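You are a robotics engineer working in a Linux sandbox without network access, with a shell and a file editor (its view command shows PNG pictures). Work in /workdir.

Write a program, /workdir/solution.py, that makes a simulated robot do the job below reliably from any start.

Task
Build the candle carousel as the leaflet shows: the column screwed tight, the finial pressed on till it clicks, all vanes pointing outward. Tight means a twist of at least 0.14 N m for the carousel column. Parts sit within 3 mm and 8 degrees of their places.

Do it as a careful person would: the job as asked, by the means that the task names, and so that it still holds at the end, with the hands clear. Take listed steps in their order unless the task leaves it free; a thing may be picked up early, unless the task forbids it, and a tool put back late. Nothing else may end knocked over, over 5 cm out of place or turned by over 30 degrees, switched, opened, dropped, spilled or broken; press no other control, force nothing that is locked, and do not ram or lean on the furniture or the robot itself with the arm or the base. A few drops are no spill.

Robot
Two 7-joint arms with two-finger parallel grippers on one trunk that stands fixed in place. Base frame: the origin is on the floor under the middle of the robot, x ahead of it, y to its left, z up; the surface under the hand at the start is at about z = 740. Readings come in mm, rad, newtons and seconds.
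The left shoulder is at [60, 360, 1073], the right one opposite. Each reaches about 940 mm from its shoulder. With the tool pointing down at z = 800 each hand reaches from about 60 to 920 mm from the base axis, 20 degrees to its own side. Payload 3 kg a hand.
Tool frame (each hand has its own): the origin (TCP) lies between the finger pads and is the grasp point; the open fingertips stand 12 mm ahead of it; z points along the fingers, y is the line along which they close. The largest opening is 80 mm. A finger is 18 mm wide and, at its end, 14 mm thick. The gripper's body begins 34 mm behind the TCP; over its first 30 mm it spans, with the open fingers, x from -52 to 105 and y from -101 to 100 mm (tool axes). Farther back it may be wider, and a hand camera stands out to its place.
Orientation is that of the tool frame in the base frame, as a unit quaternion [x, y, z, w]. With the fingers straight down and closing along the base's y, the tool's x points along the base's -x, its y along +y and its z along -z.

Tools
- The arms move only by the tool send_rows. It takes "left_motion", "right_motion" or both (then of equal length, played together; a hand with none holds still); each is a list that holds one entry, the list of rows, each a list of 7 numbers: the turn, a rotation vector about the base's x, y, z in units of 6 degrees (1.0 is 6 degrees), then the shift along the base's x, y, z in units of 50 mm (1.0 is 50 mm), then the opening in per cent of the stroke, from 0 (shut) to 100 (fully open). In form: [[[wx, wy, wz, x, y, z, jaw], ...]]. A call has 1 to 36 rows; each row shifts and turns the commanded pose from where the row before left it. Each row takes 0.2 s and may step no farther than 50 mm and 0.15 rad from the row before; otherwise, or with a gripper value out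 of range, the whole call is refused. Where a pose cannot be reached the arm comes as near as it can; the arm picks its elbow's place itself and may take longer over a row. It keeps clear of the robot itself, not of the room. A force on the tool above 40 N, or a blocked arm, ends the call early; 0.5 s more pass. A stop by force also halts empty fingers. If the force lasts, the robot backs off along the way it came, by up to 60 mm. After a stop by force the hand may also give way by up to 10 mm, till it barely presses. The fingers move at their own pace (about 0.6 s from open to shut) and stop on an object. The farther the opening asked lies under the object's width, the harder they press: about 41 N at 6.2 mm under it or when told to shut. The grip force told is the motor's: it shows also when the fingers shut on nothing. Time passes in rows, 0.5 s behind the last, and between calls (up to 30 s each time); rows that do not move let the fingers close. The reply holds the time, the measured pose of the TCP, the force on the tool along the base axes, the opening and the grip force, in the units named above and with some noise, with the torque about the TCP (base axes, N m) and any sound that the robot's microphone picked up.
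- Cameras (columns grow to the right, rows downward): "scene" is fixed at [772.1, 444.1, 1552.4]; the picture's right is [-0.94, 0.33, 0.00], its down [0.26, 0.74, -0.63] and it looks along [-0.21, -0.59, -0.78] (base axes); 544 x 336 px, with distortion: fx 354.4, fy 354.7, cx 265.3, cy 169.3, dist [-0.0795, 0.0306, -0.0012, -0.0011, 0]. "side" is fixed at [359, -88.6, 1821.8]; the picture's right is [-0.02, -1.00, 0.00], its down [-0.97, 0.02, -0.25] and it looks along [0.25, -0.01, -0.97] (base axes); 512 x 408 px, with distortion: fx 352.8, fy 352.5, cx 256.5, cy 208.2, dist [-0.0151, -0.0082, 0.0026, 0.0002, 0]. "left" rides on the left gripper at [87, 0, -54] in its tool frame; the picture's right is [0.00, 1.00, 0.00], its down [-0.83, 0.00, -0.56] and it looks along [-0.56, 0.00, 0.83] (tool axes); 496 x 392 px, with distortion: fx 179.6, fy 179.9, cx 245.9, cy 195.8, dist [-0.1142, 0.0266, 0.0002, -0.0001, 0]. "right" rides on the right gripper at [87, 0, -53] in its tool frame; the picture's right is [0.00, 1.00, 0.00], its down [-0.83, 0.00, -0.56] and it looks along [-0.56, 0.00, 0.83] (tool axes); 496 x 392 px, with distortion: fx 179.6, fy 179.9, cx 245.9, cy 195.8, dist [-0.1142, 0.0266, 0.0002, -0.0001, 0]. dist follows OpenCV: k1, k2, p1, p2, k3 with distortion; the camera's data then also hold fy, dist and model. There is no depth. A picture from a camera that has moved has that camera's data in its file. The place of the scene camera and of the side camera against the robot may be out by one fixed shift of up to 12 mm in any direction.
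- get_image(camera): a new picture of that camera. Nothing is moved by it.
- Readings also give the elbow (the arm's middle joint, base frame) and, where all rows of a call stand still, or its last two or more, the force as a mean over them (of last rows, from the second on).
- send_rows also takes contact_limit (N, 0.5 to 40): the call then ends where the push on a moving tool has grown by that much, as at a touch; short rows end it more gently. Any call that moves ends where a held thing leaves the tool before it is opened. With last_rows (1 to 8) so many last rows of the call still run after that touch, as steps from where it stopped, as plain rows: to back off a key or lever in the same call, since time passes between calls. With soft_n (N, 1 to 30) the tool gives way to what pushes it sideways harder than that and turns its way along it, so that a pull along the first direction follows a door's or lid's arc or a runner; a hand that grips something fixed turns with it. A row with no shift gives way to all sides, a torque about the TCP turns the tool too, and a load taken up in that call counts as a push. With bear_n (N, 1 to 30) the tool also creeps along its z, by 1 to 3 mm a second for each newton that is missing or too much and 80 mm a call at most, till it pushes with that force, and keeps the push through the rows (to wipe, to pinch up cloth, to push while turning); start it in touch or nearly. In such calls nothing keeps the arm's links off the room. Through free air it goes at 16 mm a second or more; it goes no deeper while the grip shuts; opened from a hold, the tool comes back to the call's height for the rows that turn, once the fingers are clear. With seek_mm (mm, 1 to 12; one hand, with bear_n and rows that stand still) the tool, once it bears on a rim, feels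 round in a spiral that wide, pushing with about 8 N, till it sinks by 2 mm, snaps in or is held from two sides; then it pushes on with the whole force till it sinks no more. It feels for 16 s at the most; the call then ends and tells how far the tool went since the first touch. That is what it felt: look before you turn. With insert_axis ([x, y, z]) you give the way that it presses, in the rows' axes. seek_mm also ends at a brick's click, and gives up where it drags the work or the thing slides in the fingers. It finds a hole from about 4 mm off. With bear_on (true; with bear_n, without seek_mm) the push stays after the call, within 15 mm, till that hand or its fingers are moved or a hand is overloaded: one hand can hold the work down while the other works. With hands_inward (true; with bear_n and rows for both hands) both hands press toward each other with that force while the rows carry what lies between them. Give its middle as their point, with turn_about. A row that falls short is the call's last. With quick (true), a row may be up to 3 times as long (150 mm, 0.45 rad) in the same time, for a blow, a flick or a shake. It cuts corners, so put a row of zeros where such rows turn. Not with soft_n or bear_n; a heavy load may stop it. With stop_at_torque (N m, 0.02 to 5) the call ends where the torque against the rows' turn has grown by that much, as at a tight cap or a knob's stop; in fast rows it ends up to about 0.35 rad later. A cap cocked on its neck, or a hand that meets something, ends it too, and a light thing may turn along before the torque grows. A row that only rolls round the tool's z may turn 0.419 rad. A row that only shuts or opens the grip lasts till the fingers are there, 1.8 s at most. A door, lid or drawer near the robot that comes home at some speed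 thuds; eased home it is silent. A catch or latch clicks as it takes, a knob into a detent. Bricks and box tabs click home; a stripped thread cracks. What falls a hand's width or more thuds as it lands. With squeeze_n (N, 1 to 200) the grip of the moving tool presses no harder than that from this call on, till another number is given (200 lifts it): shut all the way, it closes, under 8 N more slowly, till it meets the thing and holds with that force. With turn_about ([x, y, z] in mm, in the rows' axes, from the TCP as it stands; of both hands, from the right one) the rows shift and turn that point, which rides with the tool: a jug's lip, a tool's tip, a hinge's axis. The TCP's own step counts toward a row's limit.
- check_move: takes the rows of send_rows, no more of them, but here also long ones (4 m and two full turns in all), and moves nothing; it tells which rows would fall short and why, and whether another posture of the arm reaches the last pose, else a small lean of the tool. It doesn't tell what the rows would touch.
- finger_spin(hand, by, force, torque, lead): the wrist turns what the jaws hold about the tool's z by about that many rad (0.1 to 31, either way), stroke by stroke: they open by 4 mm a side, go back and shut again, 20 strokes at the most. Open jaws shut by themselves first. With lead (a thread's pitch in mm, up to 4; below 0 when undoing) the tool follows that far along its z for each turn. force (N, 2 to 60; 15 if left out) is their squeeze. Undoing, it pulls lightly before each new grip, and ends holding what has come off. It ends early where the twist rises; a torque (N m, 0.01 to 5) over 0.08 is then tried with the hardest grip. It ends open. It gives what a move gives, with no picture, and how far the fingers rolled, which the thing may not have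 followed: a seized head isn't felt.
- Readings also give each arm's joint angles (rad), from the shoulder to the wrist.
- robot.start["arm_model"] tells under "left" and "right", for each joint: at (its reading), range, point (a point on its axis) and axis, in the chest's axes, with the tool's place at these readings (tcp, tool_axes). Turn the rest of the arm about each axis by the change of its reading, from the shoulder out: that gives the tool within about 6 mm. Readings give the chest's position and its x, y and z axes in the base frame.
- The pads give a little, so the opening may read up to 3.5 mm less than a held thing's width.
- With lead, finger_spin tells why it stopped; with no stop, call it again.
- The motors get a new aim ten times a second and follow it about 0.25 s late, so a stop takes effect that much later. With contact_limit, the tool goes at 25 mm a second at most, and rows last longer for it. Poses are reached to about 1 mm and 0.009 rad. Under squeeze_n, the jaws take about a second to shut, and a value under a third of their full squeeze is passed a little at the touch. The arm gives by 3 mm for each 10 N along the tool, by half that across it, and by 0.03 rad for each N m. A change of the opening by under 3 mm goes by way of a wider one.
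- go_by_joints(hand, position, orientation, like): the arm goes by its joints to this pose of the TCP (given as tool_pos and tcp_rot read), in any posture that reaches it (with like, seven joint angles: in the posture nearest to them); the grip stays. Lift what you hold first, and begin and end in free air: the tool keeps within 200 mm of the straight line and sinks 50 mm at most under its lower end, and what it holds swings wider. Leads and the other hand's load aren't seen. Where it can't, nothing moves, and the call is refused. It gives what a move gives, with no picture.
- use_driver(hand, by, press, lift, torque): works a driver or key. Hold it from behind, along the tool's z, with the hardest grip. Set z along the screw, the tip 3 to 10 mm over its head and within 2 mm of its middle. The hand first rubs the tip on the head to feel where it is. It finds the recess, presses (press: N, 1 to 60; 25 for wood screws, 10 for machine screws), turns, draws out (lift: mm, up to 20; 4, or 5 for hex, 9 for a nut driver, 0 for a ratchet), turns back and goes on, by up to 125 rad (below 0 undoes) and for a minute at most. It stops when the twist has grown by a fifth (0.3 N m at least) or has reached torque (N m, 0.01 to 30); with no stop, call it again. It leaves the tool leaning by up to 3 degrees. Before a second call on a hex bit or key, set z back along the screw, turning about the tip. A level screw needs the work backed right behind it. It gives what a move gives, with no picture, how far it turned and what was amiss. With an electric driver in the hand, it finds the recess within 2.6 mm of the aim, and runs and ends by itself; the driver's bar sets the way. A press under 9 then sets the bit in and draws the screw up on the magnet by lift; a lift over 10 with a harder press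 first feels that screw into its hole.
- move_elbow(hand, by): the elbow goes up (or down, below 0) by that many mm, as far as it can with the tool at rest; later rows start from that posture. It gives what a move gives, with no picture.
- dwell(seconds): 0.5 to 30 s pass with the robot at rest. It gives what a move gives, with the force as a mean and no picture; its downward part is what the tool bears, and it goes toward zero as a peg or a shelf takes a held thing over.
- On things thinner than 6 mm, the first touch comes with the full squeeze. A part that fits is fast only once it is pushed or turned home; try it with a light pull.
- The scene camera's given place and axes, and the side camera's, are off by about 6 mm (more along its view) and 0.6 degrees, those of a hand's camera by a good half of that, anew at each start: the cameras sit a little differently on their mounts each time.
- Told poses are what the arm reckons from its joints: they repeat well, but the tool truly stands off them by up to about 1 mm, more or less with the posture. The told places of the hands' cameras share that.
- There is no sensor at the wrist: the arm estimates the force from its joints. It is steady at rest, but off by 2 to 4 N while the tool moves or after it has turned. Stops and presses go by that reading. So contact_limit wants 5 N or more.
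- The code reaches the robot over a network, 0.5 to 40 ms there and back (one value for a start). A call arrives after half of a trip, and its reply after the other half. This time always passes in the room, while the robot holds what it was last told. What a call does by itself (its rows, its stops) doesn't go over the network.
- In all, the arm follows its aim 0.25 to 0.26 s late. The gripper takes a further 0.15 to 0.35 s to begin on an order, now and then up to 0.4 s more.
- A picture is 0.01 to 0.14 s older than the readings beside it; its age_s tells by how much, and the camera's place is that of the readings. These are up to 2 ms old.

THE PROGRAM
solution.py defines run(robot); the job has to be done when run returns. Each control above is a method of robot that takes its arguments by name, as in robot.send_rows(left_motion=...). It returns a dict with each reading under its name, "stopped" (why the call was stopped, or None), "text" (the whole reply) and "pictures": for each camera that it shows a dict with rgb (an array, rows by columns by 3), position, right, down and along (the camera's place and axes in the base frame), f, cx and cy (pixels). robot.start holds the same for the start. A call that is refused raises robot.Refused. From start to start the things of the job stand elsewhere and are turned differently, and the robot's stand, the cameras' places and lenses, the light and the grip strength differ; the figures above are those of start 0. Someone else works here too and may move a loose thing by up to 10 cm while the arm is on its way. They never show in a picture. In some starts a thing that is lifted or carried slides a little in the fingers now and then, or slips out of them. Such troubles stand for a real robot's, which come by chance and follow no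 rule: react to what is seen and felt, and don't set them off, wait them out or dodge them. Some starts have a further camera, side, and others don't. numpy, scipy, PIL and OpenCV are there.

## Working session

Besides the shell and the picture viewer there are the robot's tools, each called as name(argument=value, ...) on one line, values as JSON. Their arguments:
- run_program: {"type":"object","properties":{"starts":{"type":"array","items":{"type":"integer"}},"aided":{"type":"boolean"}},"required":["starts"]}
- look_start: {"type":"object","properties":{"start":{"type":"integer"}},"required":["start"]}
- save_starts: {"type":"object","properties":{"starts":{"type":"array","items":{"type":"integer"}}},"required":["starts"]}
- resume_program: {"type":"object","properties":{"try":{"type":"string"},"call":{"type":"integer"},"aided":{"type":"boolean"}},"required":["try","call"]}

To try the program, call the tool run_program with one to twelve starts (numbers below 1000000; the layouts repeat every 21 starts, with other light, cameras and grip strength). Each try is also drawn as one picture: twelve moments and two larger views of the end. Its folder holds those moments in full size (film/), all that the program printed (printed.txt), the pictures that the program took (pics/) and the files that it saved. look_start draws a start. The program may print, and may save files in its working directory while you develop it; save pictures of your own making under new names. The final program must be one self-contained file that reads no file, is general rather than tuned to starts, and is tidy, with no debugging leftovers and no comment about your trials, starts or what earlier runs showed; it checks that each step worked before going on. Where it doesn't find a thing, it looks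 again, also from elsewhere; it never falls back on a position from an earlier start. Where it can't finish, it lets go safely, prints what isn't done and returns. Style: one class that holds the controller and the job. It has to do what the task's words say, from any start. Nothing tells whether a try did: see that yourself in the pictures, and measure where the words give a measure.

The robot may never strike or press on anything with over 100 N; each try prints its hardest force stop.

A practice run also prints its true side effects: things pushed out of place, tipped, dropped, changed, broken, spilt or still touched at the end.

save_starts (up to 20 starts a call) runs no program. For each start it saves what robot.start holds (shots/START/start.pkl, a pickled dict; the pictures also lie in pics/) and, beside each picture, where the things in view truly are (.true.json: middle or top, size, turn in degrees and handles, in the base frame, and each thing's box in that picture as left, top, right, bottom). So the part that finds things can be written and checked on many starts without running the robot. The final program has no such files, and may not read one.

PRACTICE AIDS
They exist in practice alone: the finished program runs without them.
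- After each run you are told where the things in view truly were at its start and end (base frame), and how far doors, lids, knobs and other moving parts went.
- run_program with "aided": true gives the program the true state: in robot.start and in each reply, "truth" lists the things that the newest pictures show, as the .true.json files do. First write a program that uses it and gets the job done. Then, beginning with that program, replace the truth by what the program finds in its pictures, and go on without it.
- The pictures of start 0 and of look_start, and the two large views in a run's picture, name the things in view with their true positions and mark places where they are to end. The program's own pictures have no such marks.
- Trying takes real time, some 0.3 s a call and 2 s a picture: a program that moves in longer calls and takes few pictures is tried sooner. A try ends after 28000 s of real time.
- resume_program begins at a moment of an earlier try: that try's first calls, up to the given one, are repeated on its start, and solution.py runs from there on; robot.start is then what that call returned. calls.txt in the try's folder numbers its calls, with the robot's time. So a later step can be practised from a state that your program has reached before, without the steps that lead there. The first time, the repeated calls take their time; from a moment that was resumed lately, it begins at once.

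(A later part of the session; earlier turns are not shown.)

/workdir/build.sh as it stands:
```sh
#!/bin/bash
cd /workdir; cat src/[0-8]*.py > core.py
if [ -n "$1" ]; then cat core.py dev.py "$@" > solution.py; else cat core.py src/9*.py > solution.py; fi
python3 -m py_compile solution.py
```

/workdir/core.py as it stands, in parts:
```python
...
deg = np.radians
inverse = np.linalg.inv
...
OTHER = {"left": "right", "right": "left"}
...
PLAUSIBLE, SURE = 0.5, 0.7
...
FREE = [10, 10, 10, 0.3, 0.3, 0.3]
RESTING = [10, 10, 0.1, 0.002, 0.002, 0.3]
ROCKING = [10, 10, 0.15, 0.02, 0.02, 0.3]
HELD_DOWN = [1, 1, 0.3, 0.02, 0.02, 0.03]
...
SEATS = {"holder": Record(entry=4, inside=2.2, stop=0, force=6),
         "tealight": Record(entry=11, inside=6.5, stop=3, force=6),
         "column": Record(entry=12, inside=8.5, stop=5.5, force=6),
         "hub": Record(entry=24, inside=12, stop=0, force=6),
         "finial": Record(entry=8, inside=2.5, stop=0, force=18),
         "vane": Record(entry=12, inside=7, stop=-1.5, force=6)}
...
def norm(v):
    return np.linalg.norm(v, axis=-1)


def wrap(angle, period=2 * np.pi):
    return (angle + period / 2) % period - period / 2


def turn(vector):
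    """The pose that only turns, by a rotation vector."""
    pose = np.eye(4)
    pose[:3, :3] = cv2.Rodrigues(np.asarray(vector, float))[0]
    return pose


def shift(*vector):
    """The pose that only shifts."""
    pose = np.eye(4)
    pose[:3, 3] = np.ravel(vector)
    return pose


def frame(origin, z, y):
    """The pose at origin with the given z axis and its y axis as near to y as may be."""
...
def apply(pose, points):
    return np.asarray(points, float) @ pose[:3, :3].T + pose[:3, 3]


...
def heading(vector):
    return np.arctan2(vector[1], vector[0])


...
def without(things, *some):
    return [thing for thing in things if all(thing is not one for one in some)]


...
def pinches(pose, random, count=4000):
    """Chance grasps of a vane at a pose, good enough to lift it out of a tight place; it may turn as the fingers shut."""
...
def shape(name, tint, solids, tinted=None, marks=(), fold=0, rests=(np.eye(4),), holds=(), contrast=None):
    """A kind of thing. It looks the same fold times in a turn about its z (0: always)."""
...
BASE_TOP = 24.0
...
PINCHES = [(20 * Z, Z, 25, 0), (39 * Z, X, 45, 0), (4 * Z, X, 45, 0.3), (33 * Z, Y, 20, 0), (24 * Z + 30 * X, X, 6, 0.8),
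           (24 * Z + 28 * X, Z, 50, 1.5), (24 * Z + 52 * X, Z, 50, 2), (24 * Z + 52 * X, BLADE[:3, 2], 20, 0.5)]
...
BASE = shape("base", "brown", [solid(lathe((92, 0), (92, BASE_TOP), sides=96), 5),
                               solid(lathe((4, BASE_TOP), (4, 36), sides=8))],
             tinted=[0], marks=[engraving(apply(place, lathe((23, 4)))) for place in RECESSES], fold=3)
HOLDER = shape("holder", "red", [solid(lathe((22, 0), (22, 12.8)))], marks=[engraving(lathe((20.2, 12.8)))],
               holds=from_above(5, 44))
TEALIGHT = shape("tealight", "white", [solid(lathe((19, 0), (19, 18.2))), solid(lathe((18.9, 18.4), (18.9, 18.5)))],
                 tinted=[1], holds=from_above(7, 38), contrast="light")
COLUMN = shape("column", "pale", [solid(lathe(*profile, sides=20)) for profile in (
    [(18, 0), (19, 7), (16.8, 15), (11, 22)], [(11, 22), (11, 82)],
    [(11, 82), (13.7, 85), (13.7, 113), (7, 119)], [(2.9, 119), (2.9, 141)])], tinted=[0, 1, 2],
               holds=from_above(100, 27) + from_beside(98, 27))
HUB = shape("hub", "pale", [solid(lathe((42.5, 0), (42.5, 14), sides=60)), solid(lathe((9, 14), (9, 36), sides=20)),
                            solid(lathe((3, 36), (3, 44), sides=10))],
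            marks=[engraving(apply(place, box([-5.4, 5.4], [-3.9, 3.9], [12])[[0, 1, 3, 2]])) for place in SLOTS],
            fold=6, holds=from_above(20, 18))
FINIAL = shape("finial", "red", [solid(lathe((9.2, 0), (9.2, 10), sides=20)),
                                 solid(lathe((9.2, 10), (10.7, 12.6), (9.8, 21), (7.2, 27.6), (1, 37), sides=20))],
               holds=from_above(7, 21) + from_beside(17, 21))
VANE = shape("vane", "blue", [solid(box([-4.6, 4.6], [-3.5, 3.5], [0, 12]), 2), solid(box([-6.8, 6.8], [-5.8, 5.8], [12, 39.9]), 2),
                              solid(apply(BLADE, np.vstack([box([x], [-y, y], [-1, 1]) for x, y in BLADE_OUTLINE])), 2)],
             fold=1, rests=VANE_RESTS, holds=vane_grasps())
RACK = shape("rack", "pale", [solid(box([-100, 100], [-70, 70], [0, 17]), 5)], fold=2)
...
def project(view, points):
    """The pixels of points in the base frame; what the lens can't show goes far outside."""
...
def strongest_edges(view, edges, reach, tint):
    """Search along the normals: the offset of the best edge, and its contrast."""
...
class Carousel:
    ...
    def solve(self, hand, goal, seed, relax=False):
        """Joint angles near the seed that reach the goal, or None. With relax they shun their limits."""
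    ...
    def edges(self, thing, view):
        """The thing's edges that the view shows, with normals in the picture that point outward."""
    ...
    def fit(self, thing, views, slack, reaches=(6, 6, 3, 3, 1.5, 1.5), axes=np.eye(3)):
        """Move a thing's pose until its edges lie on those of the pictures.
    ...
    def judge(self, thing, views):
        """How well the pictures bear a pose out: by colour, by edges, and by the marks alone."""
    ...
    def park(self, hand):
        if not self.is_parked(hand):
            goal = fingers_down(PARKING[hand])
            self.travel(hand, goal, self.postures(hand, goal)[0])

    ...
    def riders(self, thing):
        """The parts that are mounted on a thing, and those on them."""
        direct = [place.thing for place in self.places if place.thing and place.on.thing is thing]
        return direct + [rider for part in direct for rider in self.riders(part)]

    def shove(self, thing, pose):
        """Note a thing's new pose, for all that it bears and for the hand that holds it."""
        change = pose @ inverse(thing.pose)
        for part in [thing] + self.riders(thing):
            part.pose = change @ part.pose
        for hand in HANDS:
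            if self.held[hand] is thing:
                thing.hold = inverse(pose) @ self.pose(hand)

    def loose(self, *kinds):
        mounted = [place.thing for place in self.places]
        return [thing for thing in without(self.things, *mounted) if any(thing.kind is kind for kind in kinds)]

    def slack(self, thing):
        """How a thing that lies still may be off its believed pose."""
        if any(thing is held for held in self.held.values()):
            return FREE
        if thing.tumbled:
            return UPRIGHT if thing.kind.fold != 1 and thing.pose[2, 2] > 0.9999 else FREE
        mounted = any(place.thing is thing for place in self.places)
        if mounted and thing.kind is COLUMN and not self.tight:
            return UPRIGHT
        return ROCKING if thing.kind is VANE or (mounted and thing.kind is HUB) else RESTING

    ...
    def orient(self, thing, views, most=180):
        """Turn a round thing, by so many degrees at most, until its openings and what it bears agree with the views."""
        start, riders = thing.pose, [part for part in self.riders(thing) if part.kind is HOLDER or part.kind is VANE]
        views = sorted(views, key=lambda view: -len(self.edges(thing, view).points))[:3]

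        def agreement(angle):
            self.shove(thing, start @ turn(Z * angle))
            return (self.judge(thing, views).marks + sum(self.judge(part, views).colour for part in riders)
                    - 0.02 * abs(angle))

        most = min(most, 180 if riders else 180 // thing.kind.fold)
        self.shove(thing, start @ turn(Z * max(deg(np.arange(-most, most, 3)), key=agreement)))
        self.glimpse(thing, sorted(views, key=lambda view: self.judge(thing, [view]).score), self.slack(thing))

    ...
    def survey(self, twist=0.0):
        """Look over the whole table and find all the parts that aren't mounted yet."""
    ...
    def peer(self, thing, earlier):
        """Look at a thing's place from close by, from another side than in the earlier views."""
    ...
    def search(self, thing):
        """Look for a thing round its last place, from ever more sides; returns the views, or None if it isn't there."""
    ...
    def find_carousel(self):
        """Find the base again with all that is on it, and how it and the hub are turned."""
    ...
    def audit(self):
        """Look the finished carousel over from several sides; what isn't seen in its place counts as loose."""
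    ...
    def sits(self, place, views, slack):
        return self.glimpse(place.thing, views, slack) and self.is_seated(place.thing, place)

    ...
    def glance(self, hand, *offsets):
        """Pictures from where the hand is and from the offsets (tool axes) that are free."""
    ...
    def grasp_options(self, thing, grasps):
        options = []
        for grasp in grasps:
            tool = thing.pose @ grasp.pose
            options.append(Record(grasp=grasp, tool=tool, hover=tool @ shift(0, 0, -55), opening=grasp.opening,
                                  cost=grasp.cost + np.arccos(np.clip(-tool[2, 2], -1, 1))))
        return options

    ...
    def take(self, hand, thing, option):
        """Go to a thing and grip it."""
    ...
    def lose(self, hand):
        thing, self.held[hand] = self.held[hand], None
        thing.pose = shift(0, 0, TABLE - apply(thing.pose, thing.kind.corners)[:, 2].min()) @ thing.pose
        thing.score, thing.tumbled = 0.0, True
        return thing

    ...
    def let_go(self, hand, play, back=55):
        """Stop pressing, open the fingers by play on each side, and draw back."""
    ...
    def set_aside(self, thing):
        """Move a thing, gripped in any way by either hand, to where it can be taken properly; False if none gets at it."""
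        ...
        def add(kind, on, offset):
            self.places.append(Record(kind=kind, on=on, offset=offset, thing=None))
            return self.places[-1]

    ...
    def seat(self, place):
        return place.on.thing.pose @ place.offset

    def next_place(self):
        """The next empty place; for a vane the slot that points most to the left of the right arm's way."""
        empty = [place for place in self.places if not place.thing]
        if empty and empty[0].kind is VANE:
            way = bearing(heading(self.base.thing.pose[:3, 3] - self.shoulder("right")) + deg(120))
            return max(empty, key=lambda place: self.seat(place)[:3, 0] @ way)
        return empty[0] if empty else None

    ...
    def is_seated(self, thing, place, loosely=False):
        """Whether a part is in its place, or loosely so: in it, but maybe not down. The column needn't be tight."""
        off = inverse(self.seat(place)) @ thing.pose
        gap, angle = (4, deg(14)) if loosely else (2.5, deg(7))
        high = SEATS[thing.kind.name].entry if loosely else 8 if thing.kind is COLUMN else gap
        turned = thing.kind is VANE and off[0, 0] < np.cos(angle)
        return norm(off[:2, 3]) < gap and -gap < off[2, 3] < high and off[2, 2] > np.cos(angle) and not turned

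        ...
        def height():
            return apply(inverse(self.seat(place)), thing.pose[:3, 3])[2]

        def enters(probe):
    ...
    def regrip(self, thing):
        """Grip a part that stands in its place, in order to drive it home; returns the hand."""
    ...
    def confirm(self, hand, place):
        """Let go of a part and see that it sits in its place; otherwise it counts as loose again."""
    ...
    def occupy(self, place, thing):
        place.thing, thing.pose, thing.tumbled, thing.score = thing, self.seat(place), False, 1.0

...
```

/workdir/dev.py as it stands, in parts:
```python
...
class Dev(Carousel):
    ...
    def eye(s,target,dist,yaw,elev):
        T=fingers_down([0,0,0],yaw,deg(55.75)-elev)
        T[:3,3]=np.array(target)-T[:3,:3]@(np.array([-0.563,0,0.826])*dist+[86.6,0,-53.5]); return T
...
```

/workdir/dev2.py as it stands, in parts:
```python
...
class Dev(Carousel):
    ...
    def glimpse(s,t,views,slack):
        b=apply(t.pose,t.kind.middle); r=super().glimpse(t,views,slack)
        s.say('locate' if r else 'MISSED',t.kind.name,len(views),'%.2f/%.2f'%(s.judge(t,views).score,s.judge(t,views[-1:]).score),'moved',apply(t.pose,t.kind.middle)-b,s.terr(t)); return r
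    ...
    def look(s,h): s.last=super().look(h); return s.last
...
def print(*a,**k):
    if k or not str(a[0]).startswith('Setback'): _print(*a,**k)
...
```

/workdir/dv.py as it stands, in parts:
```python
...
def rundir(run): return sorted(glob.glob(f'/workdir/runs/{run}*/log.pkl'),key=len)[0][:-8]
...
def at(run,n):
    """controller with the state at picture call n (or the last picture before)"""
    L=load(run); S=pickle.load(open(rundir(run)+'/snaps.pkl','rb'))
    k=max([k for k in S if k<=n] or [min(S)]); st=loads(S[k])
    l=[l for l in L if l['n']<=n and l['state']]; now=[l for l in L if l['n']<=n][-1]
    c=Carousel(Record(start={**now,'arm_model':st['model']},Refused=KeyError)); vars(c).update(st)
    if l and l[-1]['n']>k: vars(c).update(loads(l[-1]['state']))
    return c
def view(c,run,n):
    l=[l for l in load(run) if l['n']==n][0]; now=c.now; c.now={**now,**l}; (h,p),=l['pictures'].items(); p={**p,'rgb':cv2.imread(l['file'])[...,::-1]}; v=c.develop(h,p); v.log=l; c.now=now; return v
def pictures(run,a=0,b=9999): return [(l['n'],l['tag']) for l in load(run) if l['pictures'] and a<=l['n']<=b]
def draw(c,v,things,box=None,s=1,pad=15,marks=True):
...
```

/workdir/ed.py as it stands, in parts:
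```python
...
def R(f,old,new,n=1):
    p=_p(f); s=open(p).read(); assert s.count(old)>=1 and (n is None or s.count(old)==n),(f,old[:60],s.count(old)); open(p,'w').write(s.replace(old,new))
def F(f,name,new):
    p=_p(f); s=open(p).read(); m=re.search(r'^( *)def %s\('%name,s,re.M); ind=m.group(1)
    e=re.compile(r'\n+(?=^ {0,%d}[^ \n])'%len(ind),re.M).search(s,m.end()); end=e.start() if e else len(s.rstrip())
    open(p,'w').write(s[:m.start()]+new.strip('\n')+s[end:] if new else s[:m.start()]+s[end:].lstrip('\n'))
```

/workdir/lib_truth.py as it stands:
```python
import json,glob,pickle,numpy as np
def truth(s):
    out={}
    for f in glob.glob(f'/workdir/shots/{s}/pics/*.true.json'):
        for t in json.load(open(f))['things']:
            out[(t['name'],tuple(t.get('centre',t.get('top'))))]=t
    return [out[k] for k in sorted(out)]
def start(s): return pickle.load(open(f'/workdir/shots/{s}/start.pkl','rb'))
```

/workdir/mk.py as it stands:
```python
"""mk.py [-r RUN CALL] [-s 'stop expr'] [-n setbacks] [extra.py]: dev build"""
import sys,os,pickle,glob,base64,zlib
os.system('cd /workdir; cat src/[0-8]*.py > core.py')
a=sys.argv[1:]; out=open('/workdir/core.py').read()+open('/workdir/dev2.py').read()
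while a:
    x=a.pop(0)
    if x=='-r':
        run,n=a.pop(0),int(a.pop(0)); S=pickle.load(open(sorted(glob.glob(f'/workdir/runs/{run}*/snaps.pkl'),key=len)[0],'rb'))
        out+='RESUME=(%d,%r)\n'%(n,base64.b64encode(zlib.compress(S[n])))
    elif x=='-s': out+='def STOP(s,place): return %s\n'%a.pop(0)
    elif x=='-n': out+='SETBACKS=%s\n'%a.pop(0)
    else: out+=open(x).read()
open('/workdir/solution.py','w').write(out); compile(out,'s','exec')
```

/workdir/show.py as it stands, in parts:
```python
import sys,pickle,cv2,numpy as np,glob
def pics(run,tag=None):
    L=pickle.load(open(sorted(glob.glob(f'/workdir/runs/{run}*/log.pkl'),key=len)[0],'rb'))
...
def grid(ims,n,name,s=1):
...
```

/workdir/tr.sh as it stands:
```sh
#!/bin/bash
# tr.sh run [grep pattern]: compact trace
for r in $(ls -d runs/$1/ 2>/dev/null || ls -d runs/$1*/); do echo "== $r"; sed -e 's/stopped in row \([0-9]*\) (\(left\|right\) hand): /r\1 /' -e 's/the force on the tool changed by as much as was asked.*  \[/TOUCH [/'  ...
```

View /workdir/runs/022_start10/film.png

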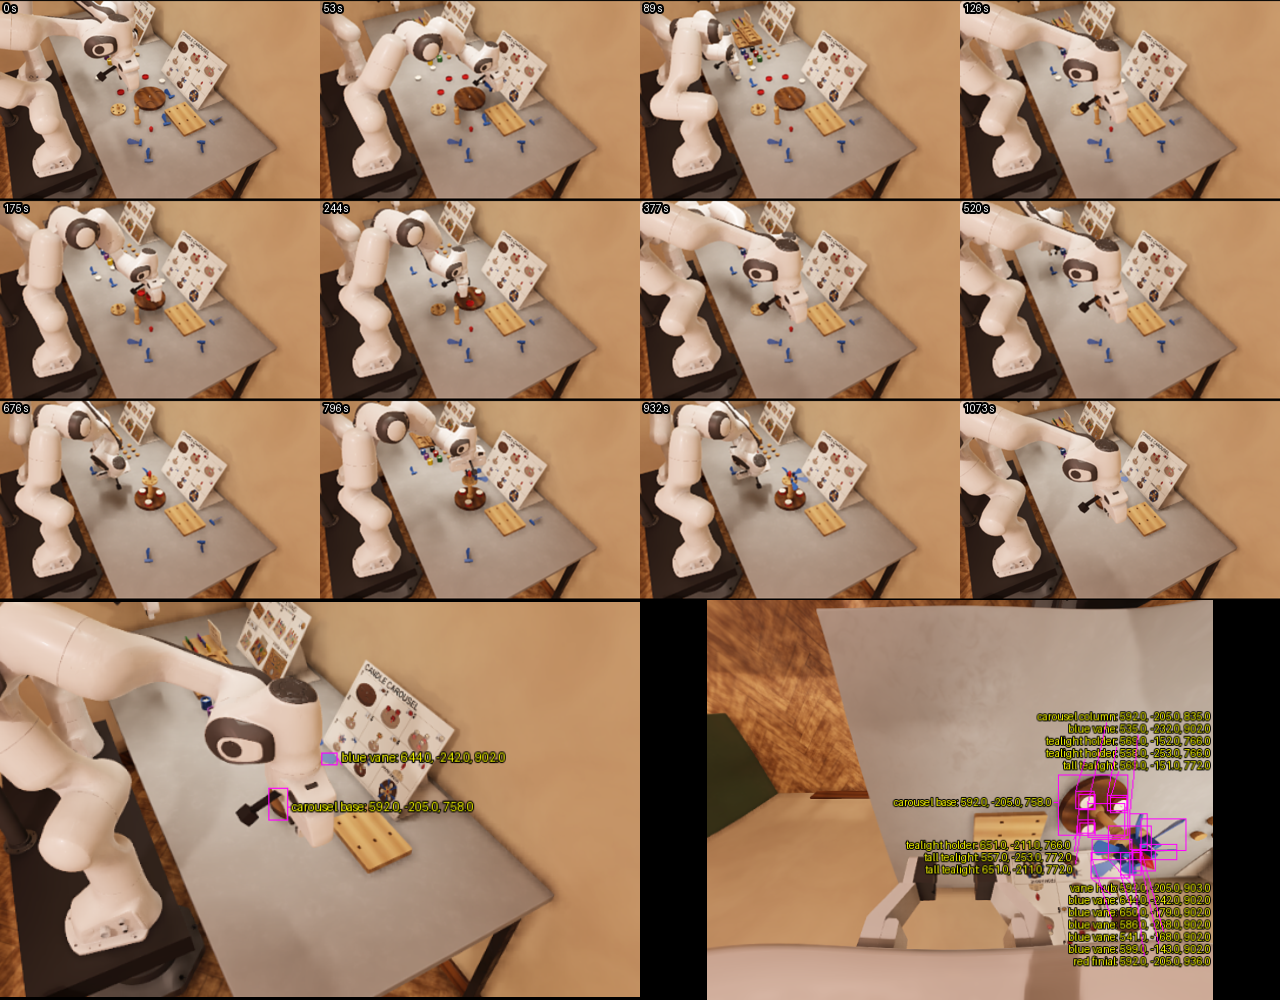

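```bash
cd /workdir && for r in 021_start0 021_start2 021_start7 022_start3 022_start4 022_start12 022_start13; do ./tr.sh $r 'take right vane\[[0-9]* -[0-9]* 76[4-6]\]' | tail -n +2 | sed "s/^/$r /"; done; cat > a.py <<'E'
from dv import *
import re
ims=[]
for run in ('021_start0','021_start2','021_start7','022_start3','022_start4','022_start12','022_start13'):
    for line in open(rundir(run)+'/trace.txt'):
        if re.search(r"take right vane\[ *\d+ +-\d+ +76[4-6]\]",line):
            n0=int(line.split()[0]); P=[n for n,t in pictures(run,n0,n0+12) if t.endswith('take')]
            for n in P[:2]:
                c=at(run,n); v=view(c,run,n); r=c.loose(RACK)
                if not r: print(run,'no rack'); continue
                r=r[0]; p=r.pose; out=[]
                for dz in (0,-12,-25):
                    r.pose=shift(0,0,dz)@p; s0=c.judge(r,[v]).score; c.fit(r,[v],RESTING); j=c.judge(r,[v]); out.append('%.2f>%.2f %.1f'%(s0,j.score,norm((r.pose-p)[:2,3])))
                r.pose=p; e=c.edges(r,v)
                print(run,n,e.outline.sum(),e.expected,out)
                if n==P[1]: ims.append(draw(c,v,[r],None,1))
grid(ims[:6],3,'a')
E
python3 a.py
```

```text
021_start0   63 132 take right vane[643 -346 765] ('top', 0.0, 1, 0, 0)0.9
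021_start2  445 561 take right vane[814 -384 765] ('top', 0.0, 1, 0, -15)2.5
021_start7  530 674 take right vane[713 -460 765] ('top', 0.0, 1, 0, 0)0.7
022_start3   33 84 take right vane[646 -327 765] (array([-2., -1., 40.]), 14, 27)2.1
022_start4  424 509 take right vane[813 -500 765] ('top', 0.0, 1, 0)0.6
022_start12  484 610 take right vane[771 -342 765] ('top', 0.0, 1, 0)0.6
022_start13  474 589 take right vane[672 -341 765] ('top', 0.0, 1, 0)0.6
021_start0 66 118 142 ['0.71>0.80 0.9', '0.17>0.45 4.2', '0.08>0.39 10.0']
021_start0 70 73 142 ['0.51>0.76 1.3', '0.09>0.19 4.4', '0.04>0.22 5.5']
021_start2 449 114 142 ['0.71>0.77 0.7', '0.05>0.39 6.9', '0.03>0.18 9.7']
021_start2 453 65 142 ['0.39>0.49 0.6', '0.04>0.24 7.8', '0.04>0.08 4.2']
021_start7 534 100 142 ['0.60>0.66 1.1', '0.05>0.38 8.5', '0.04>0.30 12.9']
021_start7 538 62 142 ['0.36>0.44 1.0', '0.04>0.05 2.4', '0.07>0.09 4.6']
022_start3 36 101 142 ['0.78>0.80 0.4', '0.16>0.45 3.8', '0.11>0.38 8.3']
022_start3 40 61 142 ['0.61>0.61 0.1', '0.10>0.11 3.1', '0.04>0.12 4.8']
022_start4 428 95 136 ['0.65>0.75 1.1', '0.04>0.31 2.5', '0.03>0.29 7.2']
022_start4 432 65 136 ['0.40>0.58 1.3', '0.04>0.39 6.6', '0.05>0.07 2.1']
022_start12 487 100 142 ['0.68>0.73 0.4', '0.02>0.38 8.0', '0.02>0.04 3.9']
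022_start12 491 64 142 ['0.42>0.54 0.6', '0.02>0.06 1.6', '0.03>0.04 4.1']
022_start13 477 102 142 ['0.70>0.81 0.8', '0.07>0.44 8.9', '0.02>0.03 5.6']
022_start13 481 64 142 ['0.48>0.62 0.8', '0.08>0.04 3.8', '0.05>0.04 3.9']
```

View /workdir/v/a.png

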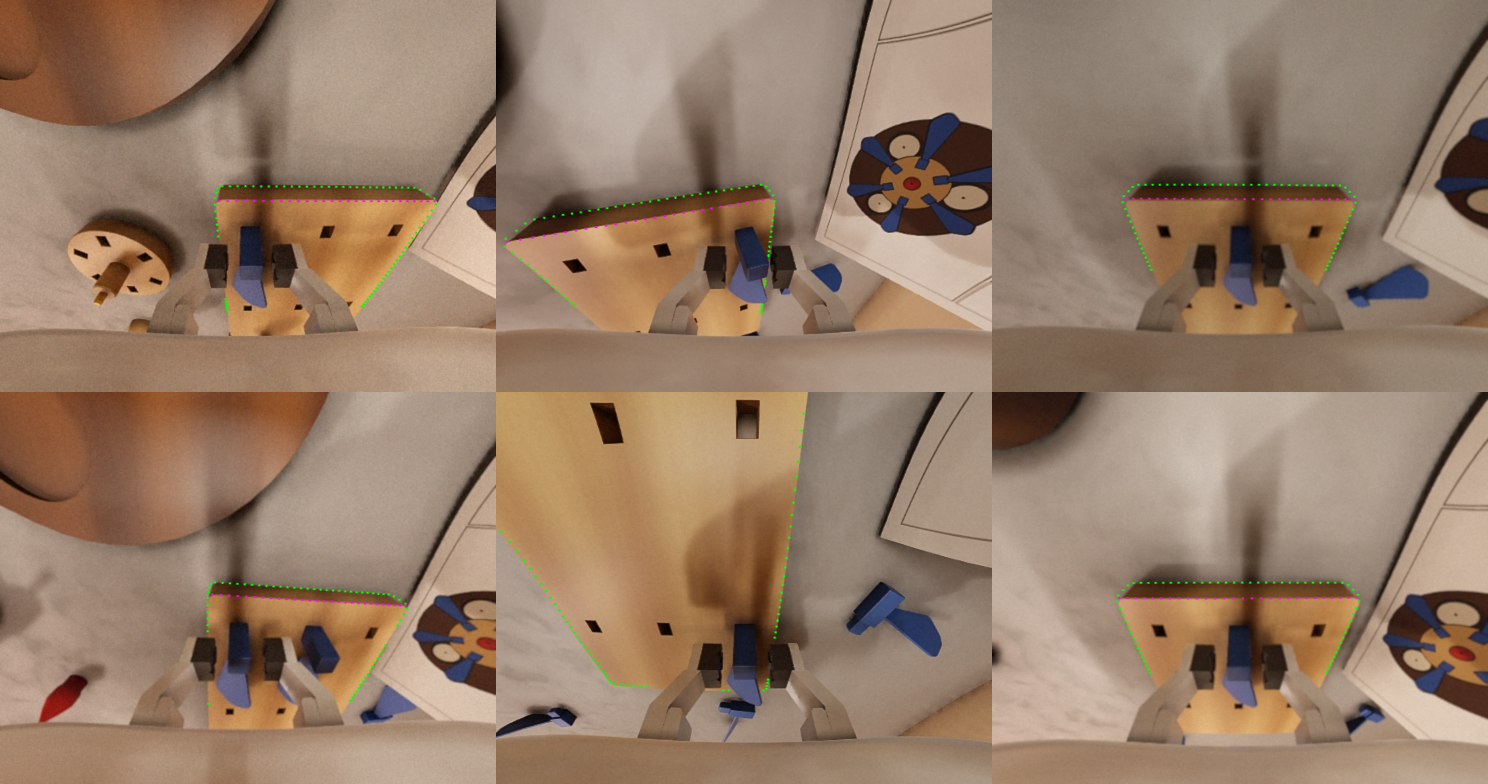

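```bash
cd /workdir && cat ed.py && cat > e.py <<'E'
from ed import *
# --- constants / shapes
R('06','''BLADE = shift(0, 0, 24)''','''DROOP = shift(0, 0, 12) @ turn(Y * deg(3.5)) @ shift(0, 0, -12)
BLADE = shift(0, 0, 24)''')
R('06','''def pinches(pose, random, count=4000):
    """Chance grasps of a vane at a pose, good enough to lift it out of a tight place; it may turn as the fingers shut."""
    found, down = [], -pose[2, :3]
    for pinch in random.integers(len(PINCHES), size=count):
        point, line, limit, cost = PINCHES[pinch]
        twist, roll, lean, aside = random.uniform(-1, 1, 4) * [limit, 12, 50, 3]
''','''def pinches(pose, random, square, count=4000):
    """Chance grasps of a vane at a pose, good enough to lift it out of a tight place.

    It may turn as the fingers shut, unless they are to be square to its post, as a vane in a slot needs them.
    """
    found, down = [], -pose[2, :3]
    for pinch in random.integers(2 if square else len(PINCHES), size=count):
        point, line, limit, cost = PINCHES[pinch]
        twist, roll, lean, aside = random.uniform(-1, 1, 4) * ([0, 0, 50, 3] if square else [limit, 12, 50, 3])
''')
R('06','''PINCHES = [(20 * Z, Z, 25, 0), (39 * Z, X, 45, 0), (4 * Z, X, 45, 0.3), (33 * Z, Y, 20, 0), (24 * Z + 30 * X, X, 6, 0.8),''',
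'''PINCHES = [(33 * Z, Y, 20, 0), (39 * Z, X, 45, 0), (4 * Z, X, 45, 0.3), (20 * Z, Z, 25, 0), (24 * Z + 30 * X, X, 6, 0.8),''')
R('06','''RACK = shape(''','''PARTS = HUB, COLUMN, HOLDER, TEALIGHT, FINIAL, VANE
RACK = shape(''')
R('02','''UPRIGHT = [''','''UNTURNED = [10, 10, 0.15, 0.02, 0.02, 0.002]
UPRIGHT = [''')
# --- motion
R('10','''        if stopped and "left the tool" in stopped and self.held[hand]:
            raise RuntimeError(f"the {self.lose(hand).kind.name} slipped out")
        if stopped and "asked" not in stopped:
            raise RuntimeError(f"the {hand} hand was stopped: {stopped}")
        return bool(stopped)''','''        if stopped and "left the tool" in stopped:
            if self.held[hand]:
                raise RuntimeError(f"the {self.lose(hand).kind.name} slipped out")
            if control == "send_rows":
                return False
        if stopped and "asked" not in stopped:
            raise RuntimeError(f"the {hand} hand was stopped: {stopped}")
        return bool(stopped)''')
# --- vision
R('20','''        """How well the pictures bear a pose out: by colour, by edges, and by the marks alone."""''',
'''        """How well the pictures bear a pose out: by colour and edges, by the marks alone, and whether they deny it."""''')
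R('20','''        return Record(colour=sum(colour) / count, edge=sum(edge) / count, marks=sum(marked) / max(len(marked), 10),
                      score=(sum(colour) + sum(edge)) / count / 2)''','''        total = (sum(colour) + sum(edge)) / 2
        return Record(score=total / count, colour=sum(colour) / count, marks=sum(marked) / max(len(marked), 10),
                      denied=len(colour) > 15 and total < 0.3 * len(colour))''')
# --- find
F('40','slack','''    def slack(self, thing):
        """How a thing that lies still may be off its believed pose."""
        if any(thing is held for held in self.held.values()):
            return FREE
        if thing.tumbled:
            return UPRIGHT if thing.kind.fold != 1 and thing.pose[2, 2] > 0.9999 else FREE
        mounted = any(place.thing is thing for place in self.places)
        if mounted and thing.kind is COLUMN and not self.tight:
            return UPRIGHT
        if mounted and thing.kind is HUB:
            return ROCKING if self.next_place() else UNTURNED
        return ROCKING if thing.kind is VANE else RESTING
''')
F('40','glimpse','''    def glimpse(self, thing, views, slack):
        """Refine a thing's pose; returns whether it is there, and still there in the last view."""
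        before = thing.pose
        self.fit(thing, views, slack)
        there = self.judge(thing, views).score > PLAUSIBLE and not self.judge(thing, views[-1:]).denied
        found, thing.pose = thing.pose, before
        if there:
            self.shove(thing, found)
        return there
''')
R('40','''max(deg(np.arange(-most, most, 3)), key=agreement)))''','''max(deg(np.arange(-most, most, 2 if most < 40 else 3)), key=agreement)))''')
R('40','''        parts = HUB, COLUMN, HOLDER, TEALIGHT, FINIAL
        self.things = without(self.things, *self.loose(*parts, VANE))
        for kind in (BASE, RACK, *parts):''','''        self.things = without(self.things, *self.loose(RACK, *PARTS))
        for kind in (BASE, RACK, *PARTS[:-1]):''')
R('40','''self.loose(BASE, RACK, *parts):''','''self.loose(BASE, RACK, *PARTS):''')
F('40','find_carousel','''    def find_carousel(self):
        """Find the base again with all that is on it, and how it and the hub are turned."""
        views = self.search(self.base.thing)
        if not views:
            raise RuntimeError("the base isn't in sight")
        self.orient(self.base.thing, views)
        self.reseat()
        for place in self.places:
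            if place.thing and place.kind is HUB:
                self.orient(place.thing, views)
        for place in reversed(self.places):
            if place.thing and place.thing.score < PLAUSIBLE:
                place.thing.score = 1.0
                if not self.riders(place.thing) and not self.sits(place, views, self.slack(place.thing)):
                    self.recheck(place)
        self.reseat()

    def reseat(self):
        """Take the mounted parts to be just in their places again; only the hub keeps its own turn."""
        for place in self.places:
            if place.thing:
                spin = heading((inverse(self.seat(place)) @ place.thing.pose)[:3, 0]) if place.kind is HUB else 0.0
                place.thing.pose = self.seat(place) @ (DROOP if place.kind is VANE else turn(Z * spin))
''')
F('40','audit','''    def audit(self):
        """Look the finished carousel over from several sides; returns whether all parts are seen in their places."""
        unseen = [place for place in self.places if not self.riders(place.thing)]
        hub, views = unseen[-1].on.thing, []
        while unseen and len(views) < 4:
            views.append(self.peer(hub, views))
            if len(views) > 1:
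                self.orient(hub, views, most=30)
                unseen = [place for place in unseen if not any(self.sits(place, [view], HELD_DOWN) for view in views)]
        return all([self.recheck(place) for place in unseen])
''')
F('40','vacate','''    def recheck(self, place):
        """Look closely for a mounted part that wasn't seen; unless it is in its place, it counts as loose again."""
        thing, place.thing.score = place.thing, 0.0
        if self.search(thing) and self.is_seated(thing, place):
            self.occupy(place, thing)
        else:
            place.thing, thing.tumbled = None, thing.tumbled or thing.score < SURE
        return bool(place.thing)
''')
# --- handling
F('50','pick','''    def rack_under(self, thing):
        """The rack, if a vane stands in one of its slots."""
        for rack in self.loose(RACK) if thing.kind is VANE and thing.pose[2, 2] > 0.98 else []:
            if np.all(np.abs(apply(inverse(rack.pose), thing.pose[:3, 3])) < [100, 70, 14]):
                return rack
        return None

    def rack_rises(self, hand, rack):
        """Whether the rack has come up with the vane that was drawn from it."""
        view, pose = self.look(hand), rack.pose
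        self.fit(rack, [view], RESTING, (3, 1.5, 1.5))
        score, rack.pose = self.judge(rack, [view]).score, pose
        return score < 0.4

    def pick(self, hand, thing, option):
        """Grip a thing and lift it clear; what is caught in something is put back."""
        self.park(OTHER[hand])
        self.take(hand, thing, option)
        gripped, rack = self.aim[hand], self.rack_under(thing)
        caught = self.line(hand, shift(0, 0, 35 if rack else 25) @ gripped, 20 if rack else 40, contact_limit=15)
        if caught or (rack and self.rack_rises(hand, rack)):
            self.line(hand, gripped, 20, contact_limit=10)
            self.let_go(hand, 5)
            thing.score = 0.0
            raise RuntimeError(f"the {thing.kind.name} is caught")
''')
R('50','''            options = self.grasp_options(thing, pinches(thing.pose, self.random) if thing.kind is VANE else thing.kind.grasps)
''','''            grasps = pinches(thing.pose, self.random, self.rack_under(thing)) if thing.kind is VANE else thing.kind.grasps
            options = self.grasp_options(thing, grasps)
''')
# --- plan
R('30','''        costs = 1 + swings / 2 + norm(ways) / 300 + sweeps * np.maximum(0, floor - np.minimum.outer(*[places[:, 2]] * 2)) / 25
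''','''        costs = 1 + swings / 2 + norm(ways) / 300 + sweeps * np.maximum(0, floor - np.minimum.outer(*[places[:, 2]] * 2)) / 25
        if load is not None:
            risks = np.maximum(0, places[:, 2] - floor - 60) / 150 + self.brink(places)
            costs += np.add.outer(risks, risks) / 2
''')
R('30','''    def free_spots(self):''','''    def brink(self, points):
        """A cost for being so near the table's front edge that a part that falls there may roll off."""
        return np.maximum(0, self.table[:, 0].min() + 190 - points[:, 0]) / 60

    def free_spots(self):''')
R('30','''        costs = (np.maximum(0, 85 - room) / 15 + np.maximum(0, far - 660) / 60
''','''        costs = (np.maximum(0, 85 - room) / 15 + np.maximum(0, far - 660) / 60 + self.brink(spots)
''')
# --- job
F('60','is_seated','''    def is_seated(self, thing, place, high=5):
        """Whether a part is in its place, and no higher than that, as nearly as pictures tell; the hub may have turned."""
        local = inverse(place.on.thing.pose) @ thing.pose
        if thing.kind is VANE:
            local = turn(Z * (heading(place.offset[:3, 3]) - heading(local[:3, 3]))) @ local
        off, level = inverse(place.offset) @ local, np.cos(deg(14))
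        high += SEATS["column"].stop * (thing.kind is COLUMN)
        return norm(off[:2, 3]) < 6 and -6 < off[2, 3] < high and off[2, 2] > level and (thing.kind is not VANE or off[0, 0] > level)

    def entered(self, thing):
        """The empty place that a loose part has fallen into, or None. A holder may only seem to be in its shallow one."""
        empty = [place for place in self.places if place.kind is thing.kind and not place.thing and place.on.thing]
        if empty and thing.kind is not HOLDER:
            place = min(empty, key=lambda place: norm(self.seat(place)[:3, 3] - thing.pose[:3, 3]))
            if self.is_seated(thing, place, high=14 if thing.kind is VANE or thing.kind is FINIAL else 6):
                return place
        return None

    def on_carousel(self, thing):
        """Whether a loose part lies on the base or on what it bears."""
        points = apply(inverse(self.base.thing.pose) @ thing.pose, thing.kind.skin)
        return np.any((norm(points[:, :2]) < 88) & (points[:, 2] > BASE_TOP - 6))
''')
R('60','''            if plans:
                break
        else:''','''            if plans:
                break
            if self.on_carousel(thing) and self.set_aside(thing):
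                raise RuntimeError(f"a {place.kind.name} had to be taken off the carousel first")
        else:''')
R('60','''                if enters(probe):
                    return
''','''                if enters(probe):
                    return
                if height() > seat.entry + 6:
                    place.on.thing.score = 0.0
                    raise RuntimeError(f"the {thing.kind.name} meets something above its place")
''')
F('60','confirm','''    def confirm(self, hand, place):
        """Let go of a part and see that it sits in its place."""
        self.let_go(hand, 2 if place.kind is VANE else 5)
        thing, parent, views = place.thing, place.on.thing, self.glance(hand, (-25, 35, 0))
        if place.kind is VANE:
            self.orient(parent, views, most=24)
        elif place.kind is not FINIAL:
            self.glimpse(self.base.thing, views, RESTING)
            self.reseat()
        seated = self.sits(place, views, UPRIGHT if place.kind is COLUMN else ROCKING)
        if seated and place.kind is COLUMN and thing.pose[2, 3] - self.seat(place)[2, 3] > 4:
            self.tight = False
        self.reseat()
        if not seated:
            thing.score = 0.0
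            raise RuntimeError(f"the {thing.kind.name} isn't seen in its place")

    def drive_home(self, thing, place):
        """Go on with a part that has fallen into its place; the finial, and a vane that stands high, are pressed down."""
        if thing.kind is FINIAL or not self.is_seated(thing, place, high=6):
            hand = self.regrip(thing)
            self.line(hand, shift(0, 0, -15) @ self.aim[hand], 12, contact_limit=SEATS[thing.kind.name].force + 5)
            self.occupy(place, thing)
            self.confirm(hand, place)
        else:
            self.occupy(place, thing)
            self.find_carousel()
''')
R('60','''        for thing, entered in itertools.product(parts, self.places):
            if entered.kind is thing.kind and not entered.thing and self.is_seated(thing, entered, loosely=True):
                if self.is_seated(thing, entered):
                    return self.occupy(entered, thing)
                if thing.kind is VANE or thing.kind is FINIAL:
                    hand = self.regrip(thing)
                    self.line(hand, shift(0, 0, -15) @ self.aim[hand], 12, contact_limit=SEATS[thing.kind.name].force + 5)
                    self.occupy(entered, thing)
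                    return self.confirm(hand, entered)
''','''        for thing in parts:
            if entered := self.entered(thing):
                return self.drive_home(thing, entered)
''')
R('60','''        place.thing, thing.pose, thing.tumbled, thing.score = thing, self.seat(place), False, 1.0''',
'''        place.thing, thing.tumbled, thing.score = thing, False, 1.0
        thing.pose = self.seat(place) @ DROOP if thing.kind is VANE else self.seat(place)''')
R('60','''        if not self.base.thing:
            self.survey()
''','''        if not self.base.thing or self.streak % 4 == 3:
            self.survey(twist=0.1 * self.streak)
''')
R('60','''self.streak < 3:''','''self.streak < 6:''')
E
python3 e.py && ./build.sh && grep -n "vacate\|\.edge\b\|loosely" src/*.py dev2.py
```

```text
"""tiny edit helper: R(file, old, new); F(file, name, newtext) replaces a whole def"""
import re,glob
def _p(f): return glob.glob(f'/workdir/src/{f}*')[0] if f[0].isdigit() else '/workdir/'+f
def R(f,old,new,n=1):
    p=_p(f); s=open(p).read(); assert s.count(old)>=1 and (n is None or s.count(old)==n),(f,old[:60],s.count(old)); open(p,'w').write(s.replace(old,new))
def F(f,name,new):
    p=_p(f); s=open(p).read(); m=re.search(r'^( *)def %s\('%name,s,re.M); ind=m.group(1)
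    e=re.compile(r'\n+(?=^ {0,%d}[^ \n])'%len(ind),re.M).search(s,m.end()); end=e.start() if e else len(s.rstrip())
    open(p,'w').write(s[:m.start()]+new.strip('\n')+s[end:] if new else s[:m.start()]+s[end:].lstrip('\n'))
```

```bash
cd /workdir && cat > e.py <<'E'
from ed import *
R('02','''UNTURNED = [10, 10, 0.15, 0.02, 0.02, 0.002]
''','')
R('40','''        if mounted and thing.kind is HUB:
            return ROCKING if self.next_place() else UNTURNED
        return ROCKING if thing.kind is VANE else RESTING''','''        return ROCKING if thing.kind is VANE or (mounted and thing.kind is HUB) else RESTING''')
R('40','''    def shove(self''','''    def pointers(self, thing):
        """The mounted parts that show how the base or the hub is turned."""
        kinds = {"base": ("holder", "tealight"), "hub": ("vane",)}.get(thing.kind.name, ())
        return [part for part in self.riders(thing) if part.kind.name in kinds]

    def shove(self''')
R('40','''        before = thing.pose
        self.fit(thing, views, slack)
        there''','''        before, pointers = thing.pose, self.pointers(thing)
        self.fit(thing, views, slack, helpers=pointers if len(pointers) >= thing.kind.fold else [])
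        there''')
R('40','''        start, riders = thing.pose, [part for part in self.riders(thing) if part.kind is HOLDER or part.kind is VANE]''',
'''        start, riders = thing.pose, self.pointers(thing)''')
R('40','''2 if most < 40 else 3''','3')
F('20','fit','''    def fit(self, thing, views, slack, reaches=(6, 6, 3, 3, 1.5, 1.5), axes=np.eye(3), helpers=()):
        """Move a thing's pose until its edges, and those of the helpers that ride on it, lie on those of the pictures.

        slack tells how far it may shift along and turn about each of the axes.
        """
        scale = np.kron(np.eye(2), axes) * slack
        gone, across, starts = np.zeros(6), thing.pose[:3, 1], [helper.pose for helper in helpers]
        for reach in reaches:
            middle = apply(thing.pose, thing.kind.middle)
            rows = [np.zeros((0, 7))]
            for part, view in itertools.product([thing, *helpers], views):
                edges = self.edges(part, view)
                if len(edges.points):
                    offset, contrast = strongest_edges(view, edges, reach, part.kind.contrast)
                    moved = project(view, edges.points[:, None] + 0.1 * np.eye(3)) - edges.pixels[:, None]
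                    slope = 10 * np.sum(moved * edges.normals[:, None], 2)
                    slope = np.c_[slope, np.cross(edges.points - middle, slope)] @ scale
                    rows.append(np.c_[slope, offset][contrast > 0.08])
            slopes, offsets, step = np.vstack(rows)[:, :6], np.vstack(rows)[:, 6], np.zeros(6)
            for width in (reach, reach / 2, reach / 3, reach / 4, reach / 4):
                weights = 1 / (width ** 2 + (offsets - slopes @ step) ** 2) / 4
                step = np.linalg.solve(slopes.T @ (slopes * weights[:, None]) + np.eye(6),
                                       slopes.T @ (weights * offsets) - gone)
            gone += step
            move, rotation = (scale @ step).reshape(2, 3)
            for part in (thing, *helpers):
                part.pose = shift(middle + move) @ turn(rotation) @ shift(-middle) @ part.pose
        for helper, start in zip(helpers, starts):
            helper.pose = start
        if thing.kind.fold == 0:
            thing.pose = frame(thing.pose[:3, 3], thing.pose[:3, 2], across)
''')
E
python3 e.py && ./build.sh && cat > a.py <<'E'
from dv import *
import re,time
def yawerr(t,T,name,per,off=0):
    x=[x for x in T if x['name']==name]
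    return '%.1f'%wrap(np.degrees(heading(t.pose[:3,0]))-x[0]['yaw']-off,per) if x else '?'
for s in (1,8,12,13,14,16,4,10,5,9):
    run='022_start%d'%s; lines=open(rundir(run)+'/trace.txt').read().split('\n'); out=[]
    for i,line in enumerate(lines):
        m=re.search(r'confirm (left|right) (vane|tealight)',line)
        if not m: continue
        n0=int(line.split()[0]); P=[n for n,t in pictures(run,n0,n0+6) if t.endswith('confirm')]
        if not P: continue
        c=at(run,P[0]); V=[view(c,run,n) for n in P]; T=V[-1].log['truth']
        if not any(p.thing for p in c.places): continue
        c.reseat()
        if m[2]=='vane':
            hub=c.places[7].thing
            if norm(hub.pose[:2,3]-[x for x in T if x['name']=='vane hub'][0]['centre'][:2])>20 if any(x['name']=='vane hub' for x in T) else 1: continue
            t0=time.time(); c.orient(hub,V,most=24)
            tool=c.pose(m[1]); place=min([p for p in c.places if p.kind is VANE and p.thing],key=lambda p:norm(p.thing.pose[:2,3]-tool[:2,3]))
            ok=c.sits(place,V,ROCKING); off=inverse(c.seat(place))@place.thing.pose
            out.append('v%d %s %s %s %.2f'%(len(c.pointers(hub)),yawerr(hub,T,'vane hub',60),ok,off[:3,3].round(1),c.judge(place.thing,V).score))
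        else:
            b=c.base.thing; c.glimpse(b,V,RESTING); c.reseat()
            place=[p for p in c.places if p.kind is TEALIGHT and p.thing][-1]
            ok=c.sits(place,V,ROCKING); off=inverse(c.seat(place))@place.thing.pose
            out.append('t %s %s %s'%(yawerr(b,T,'carousel base',120,90),ok,off[:3,3].round(1)))
    print(s,' | '.join(out))
E
time python3 a.py
```

```text
1 t 0.4 True [-0.1 -0.   0.1] | t -0.2 True [0.6 0.2 0.1] | t 0.2 True [0.7 0.1 0.1] | v1 0.5 True [-0.4 -0.  -0. ] 0.96 | v2 0.1 True [-0.4 -0.3  0.1] 0.97 | v3 0.4 True [-0.1  0.   0.1] 0.95 | v4 -0.2 True [-0.4 -0.   0.2] 0.96 | v5 -0.7 True [-0.2 -0.2  0.1] 0.95 | v6 0.2 True [-0.3  0.  -0.1] 0.89
8 t -0.6 True [ 0.2 -0.1  0.1] | t -0.6 True [-0.3  0.3  0.1] | t -0.5 True [-0.6 -0.2  0.1] | v1 -0.3 True [ 0.3 -0.3 -0. ] 0.99 | v2 -0.2 True [ 0.8 -0.4 -0.3] 0.95 | v3 -0.6 True [ 0.5 -0.4 -0.2] 0.99 | v4 0.2 True [ 0.4 -0.1 -0.1] 0.99 | v5 0.1 True [ 0.7 -0.4 -0.3] 0.99 | v6 -0.2 True [-0.5 -0.2 -0.2] 0.96
12 t 0.5 True [0.3 0.2 0.1] | t 0.4 True [0.5 0.3 0.2] | t 0.2 True [ 0.5 -0.   0.1] | v1 0.4 True [-0.2 -0.5  0. ] 0.95 | v2 -0.2 True [-0.2 -0.4  0.1] 0.93 | v3 0.2 True [-0.2 -0.2  0. ] 0.93 | v4 -0.4 True [-0.3 -0.1  0.1] 0.93 | v5 0.2 True [-0.  -0.1 -0. ] 0.94 | v6 -0.1 True [-0.4  0.2 -0. ] 0.90
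13 t -0.4 True [ 0.4  0.1 -0. ] | t -0.6 True [-0.   0.1  0.1] | t -0.6 True [1.3 0.9 0. ] | v1 -0.3 True [-0.1 -0.2 -0. ] 0.97 | v2 -0.1 True [ 0.  -0.5 -0.2] 0.96 | v3 0.2 True [-0.2 -0.5 -0. ] 0.97 | v4 -0.0 True [-0.2 -0.6 -0. ] 0.97 | v5 -0.0 True [ 0.   0.  -0.1] 0.96 | v6 0.3 True [-0.  -0.  -0.2] 0.91
14 t 0.3 True [-0.5 -0.   0.1] | t -0.2 True [0.5 0.3 0.1] | t -0.2 True [-0.2  0.   0.1] | v1 -0.4 True [-0.1 -0.6 -0. ] 0.95 | v2 0.1 True [-0.  -0.3  0. ] 0.96 | v3 0.2 True [ 0.1 -0.6 -0.1] 0.97 | v4 -0.7 True [ 0.5 -0.2 -0.1] 0.97 | v5 -0.4 True [-0.2 -0.4  0.2] 0.97 | v6 0.4 True [-0.5 -0.1  0.1] 0.91
16 t 0.9 True [-0.8 -0.1  0.1] | t 0.4 True [0.2 0.3 0.1] | t 0.3 True [-0.4 -0.3 -0.1] | v1 0.3 True [-0.7 -0.3  0.1] 0.94 | v2 0.5 True [-0.5 -0.3  0. ] 0.94 | v3 0.1 True [-0.2 -0.5 -0.4] 0.93 | v4 -0.3 True [-0.2 -0.9 -0. ] 0.90 | v5 -0.2 True [ 0.  -0.8 -0.2] 0.85 | v6 0.3 True [-0.4  0.  -0.1] 0.92
4 t 0.1 True [0.9 0.  0. ] | t -0.4 True [0.6 0.1 0.1] | t -0.7 True [ 0.4 -0.2  0.1] | v1 0.3 True [ 0.1 -0.7 -0.1] 0.97 | v2 -0.1 True [ 0.2 -0.5 -0.2] 0.96 | v3 0.1 True [ 0.5 -0.5 -0.2] 0.97 | v4 -0.1 True [ 0.5 -0.6 -0.3] 0.96 | v5 -0.6 True [ 0.3 -0.6 -0.2] 0.96 | v6 -0.2 True [-0.4  0.2 -0.1] 0.93
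10 t -0.1 True [ 0.8 -0.1  0.1] | t -0.9 True [ 0.3 -0.3  0.1] | t -0.2 True [0.5 0.  0.1] | v1 0.0 True [-0.1  0.  -0. ] 0.94 | v2 -0.4 True [ 0.7 -0.9 -0.4] 0.93 | v3 0.4 True [ 0.9 -0.6 -0.3] 0.95 | v4 -0.1 True [ 0.9 -0.7 -0.6] 0.93 | v5 -0.8 True [ 1.4 -1.  -0.7] 0.86 | v6 0.3 True [-0.2 -0.2 -0.1] 0.92
5 t -0.3 True [ 0.4 -0.6  0.1] | t -0.1 True [-0.2  0.3  0.1] | t -0.5 True [-0.5 -0.1  0.1] | v1 -0.3 True [ 0.9 -0.3 -1.2] 0.95 | v2 0.2 True [ 0.1 -0.5 -0.3] 0.93 | v3 -0.1 True [ 0.1 -0.5 -0.2] 0.93 | v4 -0.6 True [ 0.9 -0.7 -0.4] 0.90 | v5 0.2 True [ 0.6 -0.5 -0.6] 0.94 | v6 0.5 True [-0.  -0.2 -0.3] 0.93
9 t -0.1 True [0.2 0.1 0.1] | t -0.4 True [ 0.5 -0.   0.1] | t -0.3 True [ 0.  -0.1  0.1]
real	1m6.062s
user	1m4.336s
sys	0m0.576s
```

```bash
cd /workdir; python3 mk.py -n 14
```

```text
(no output)
```

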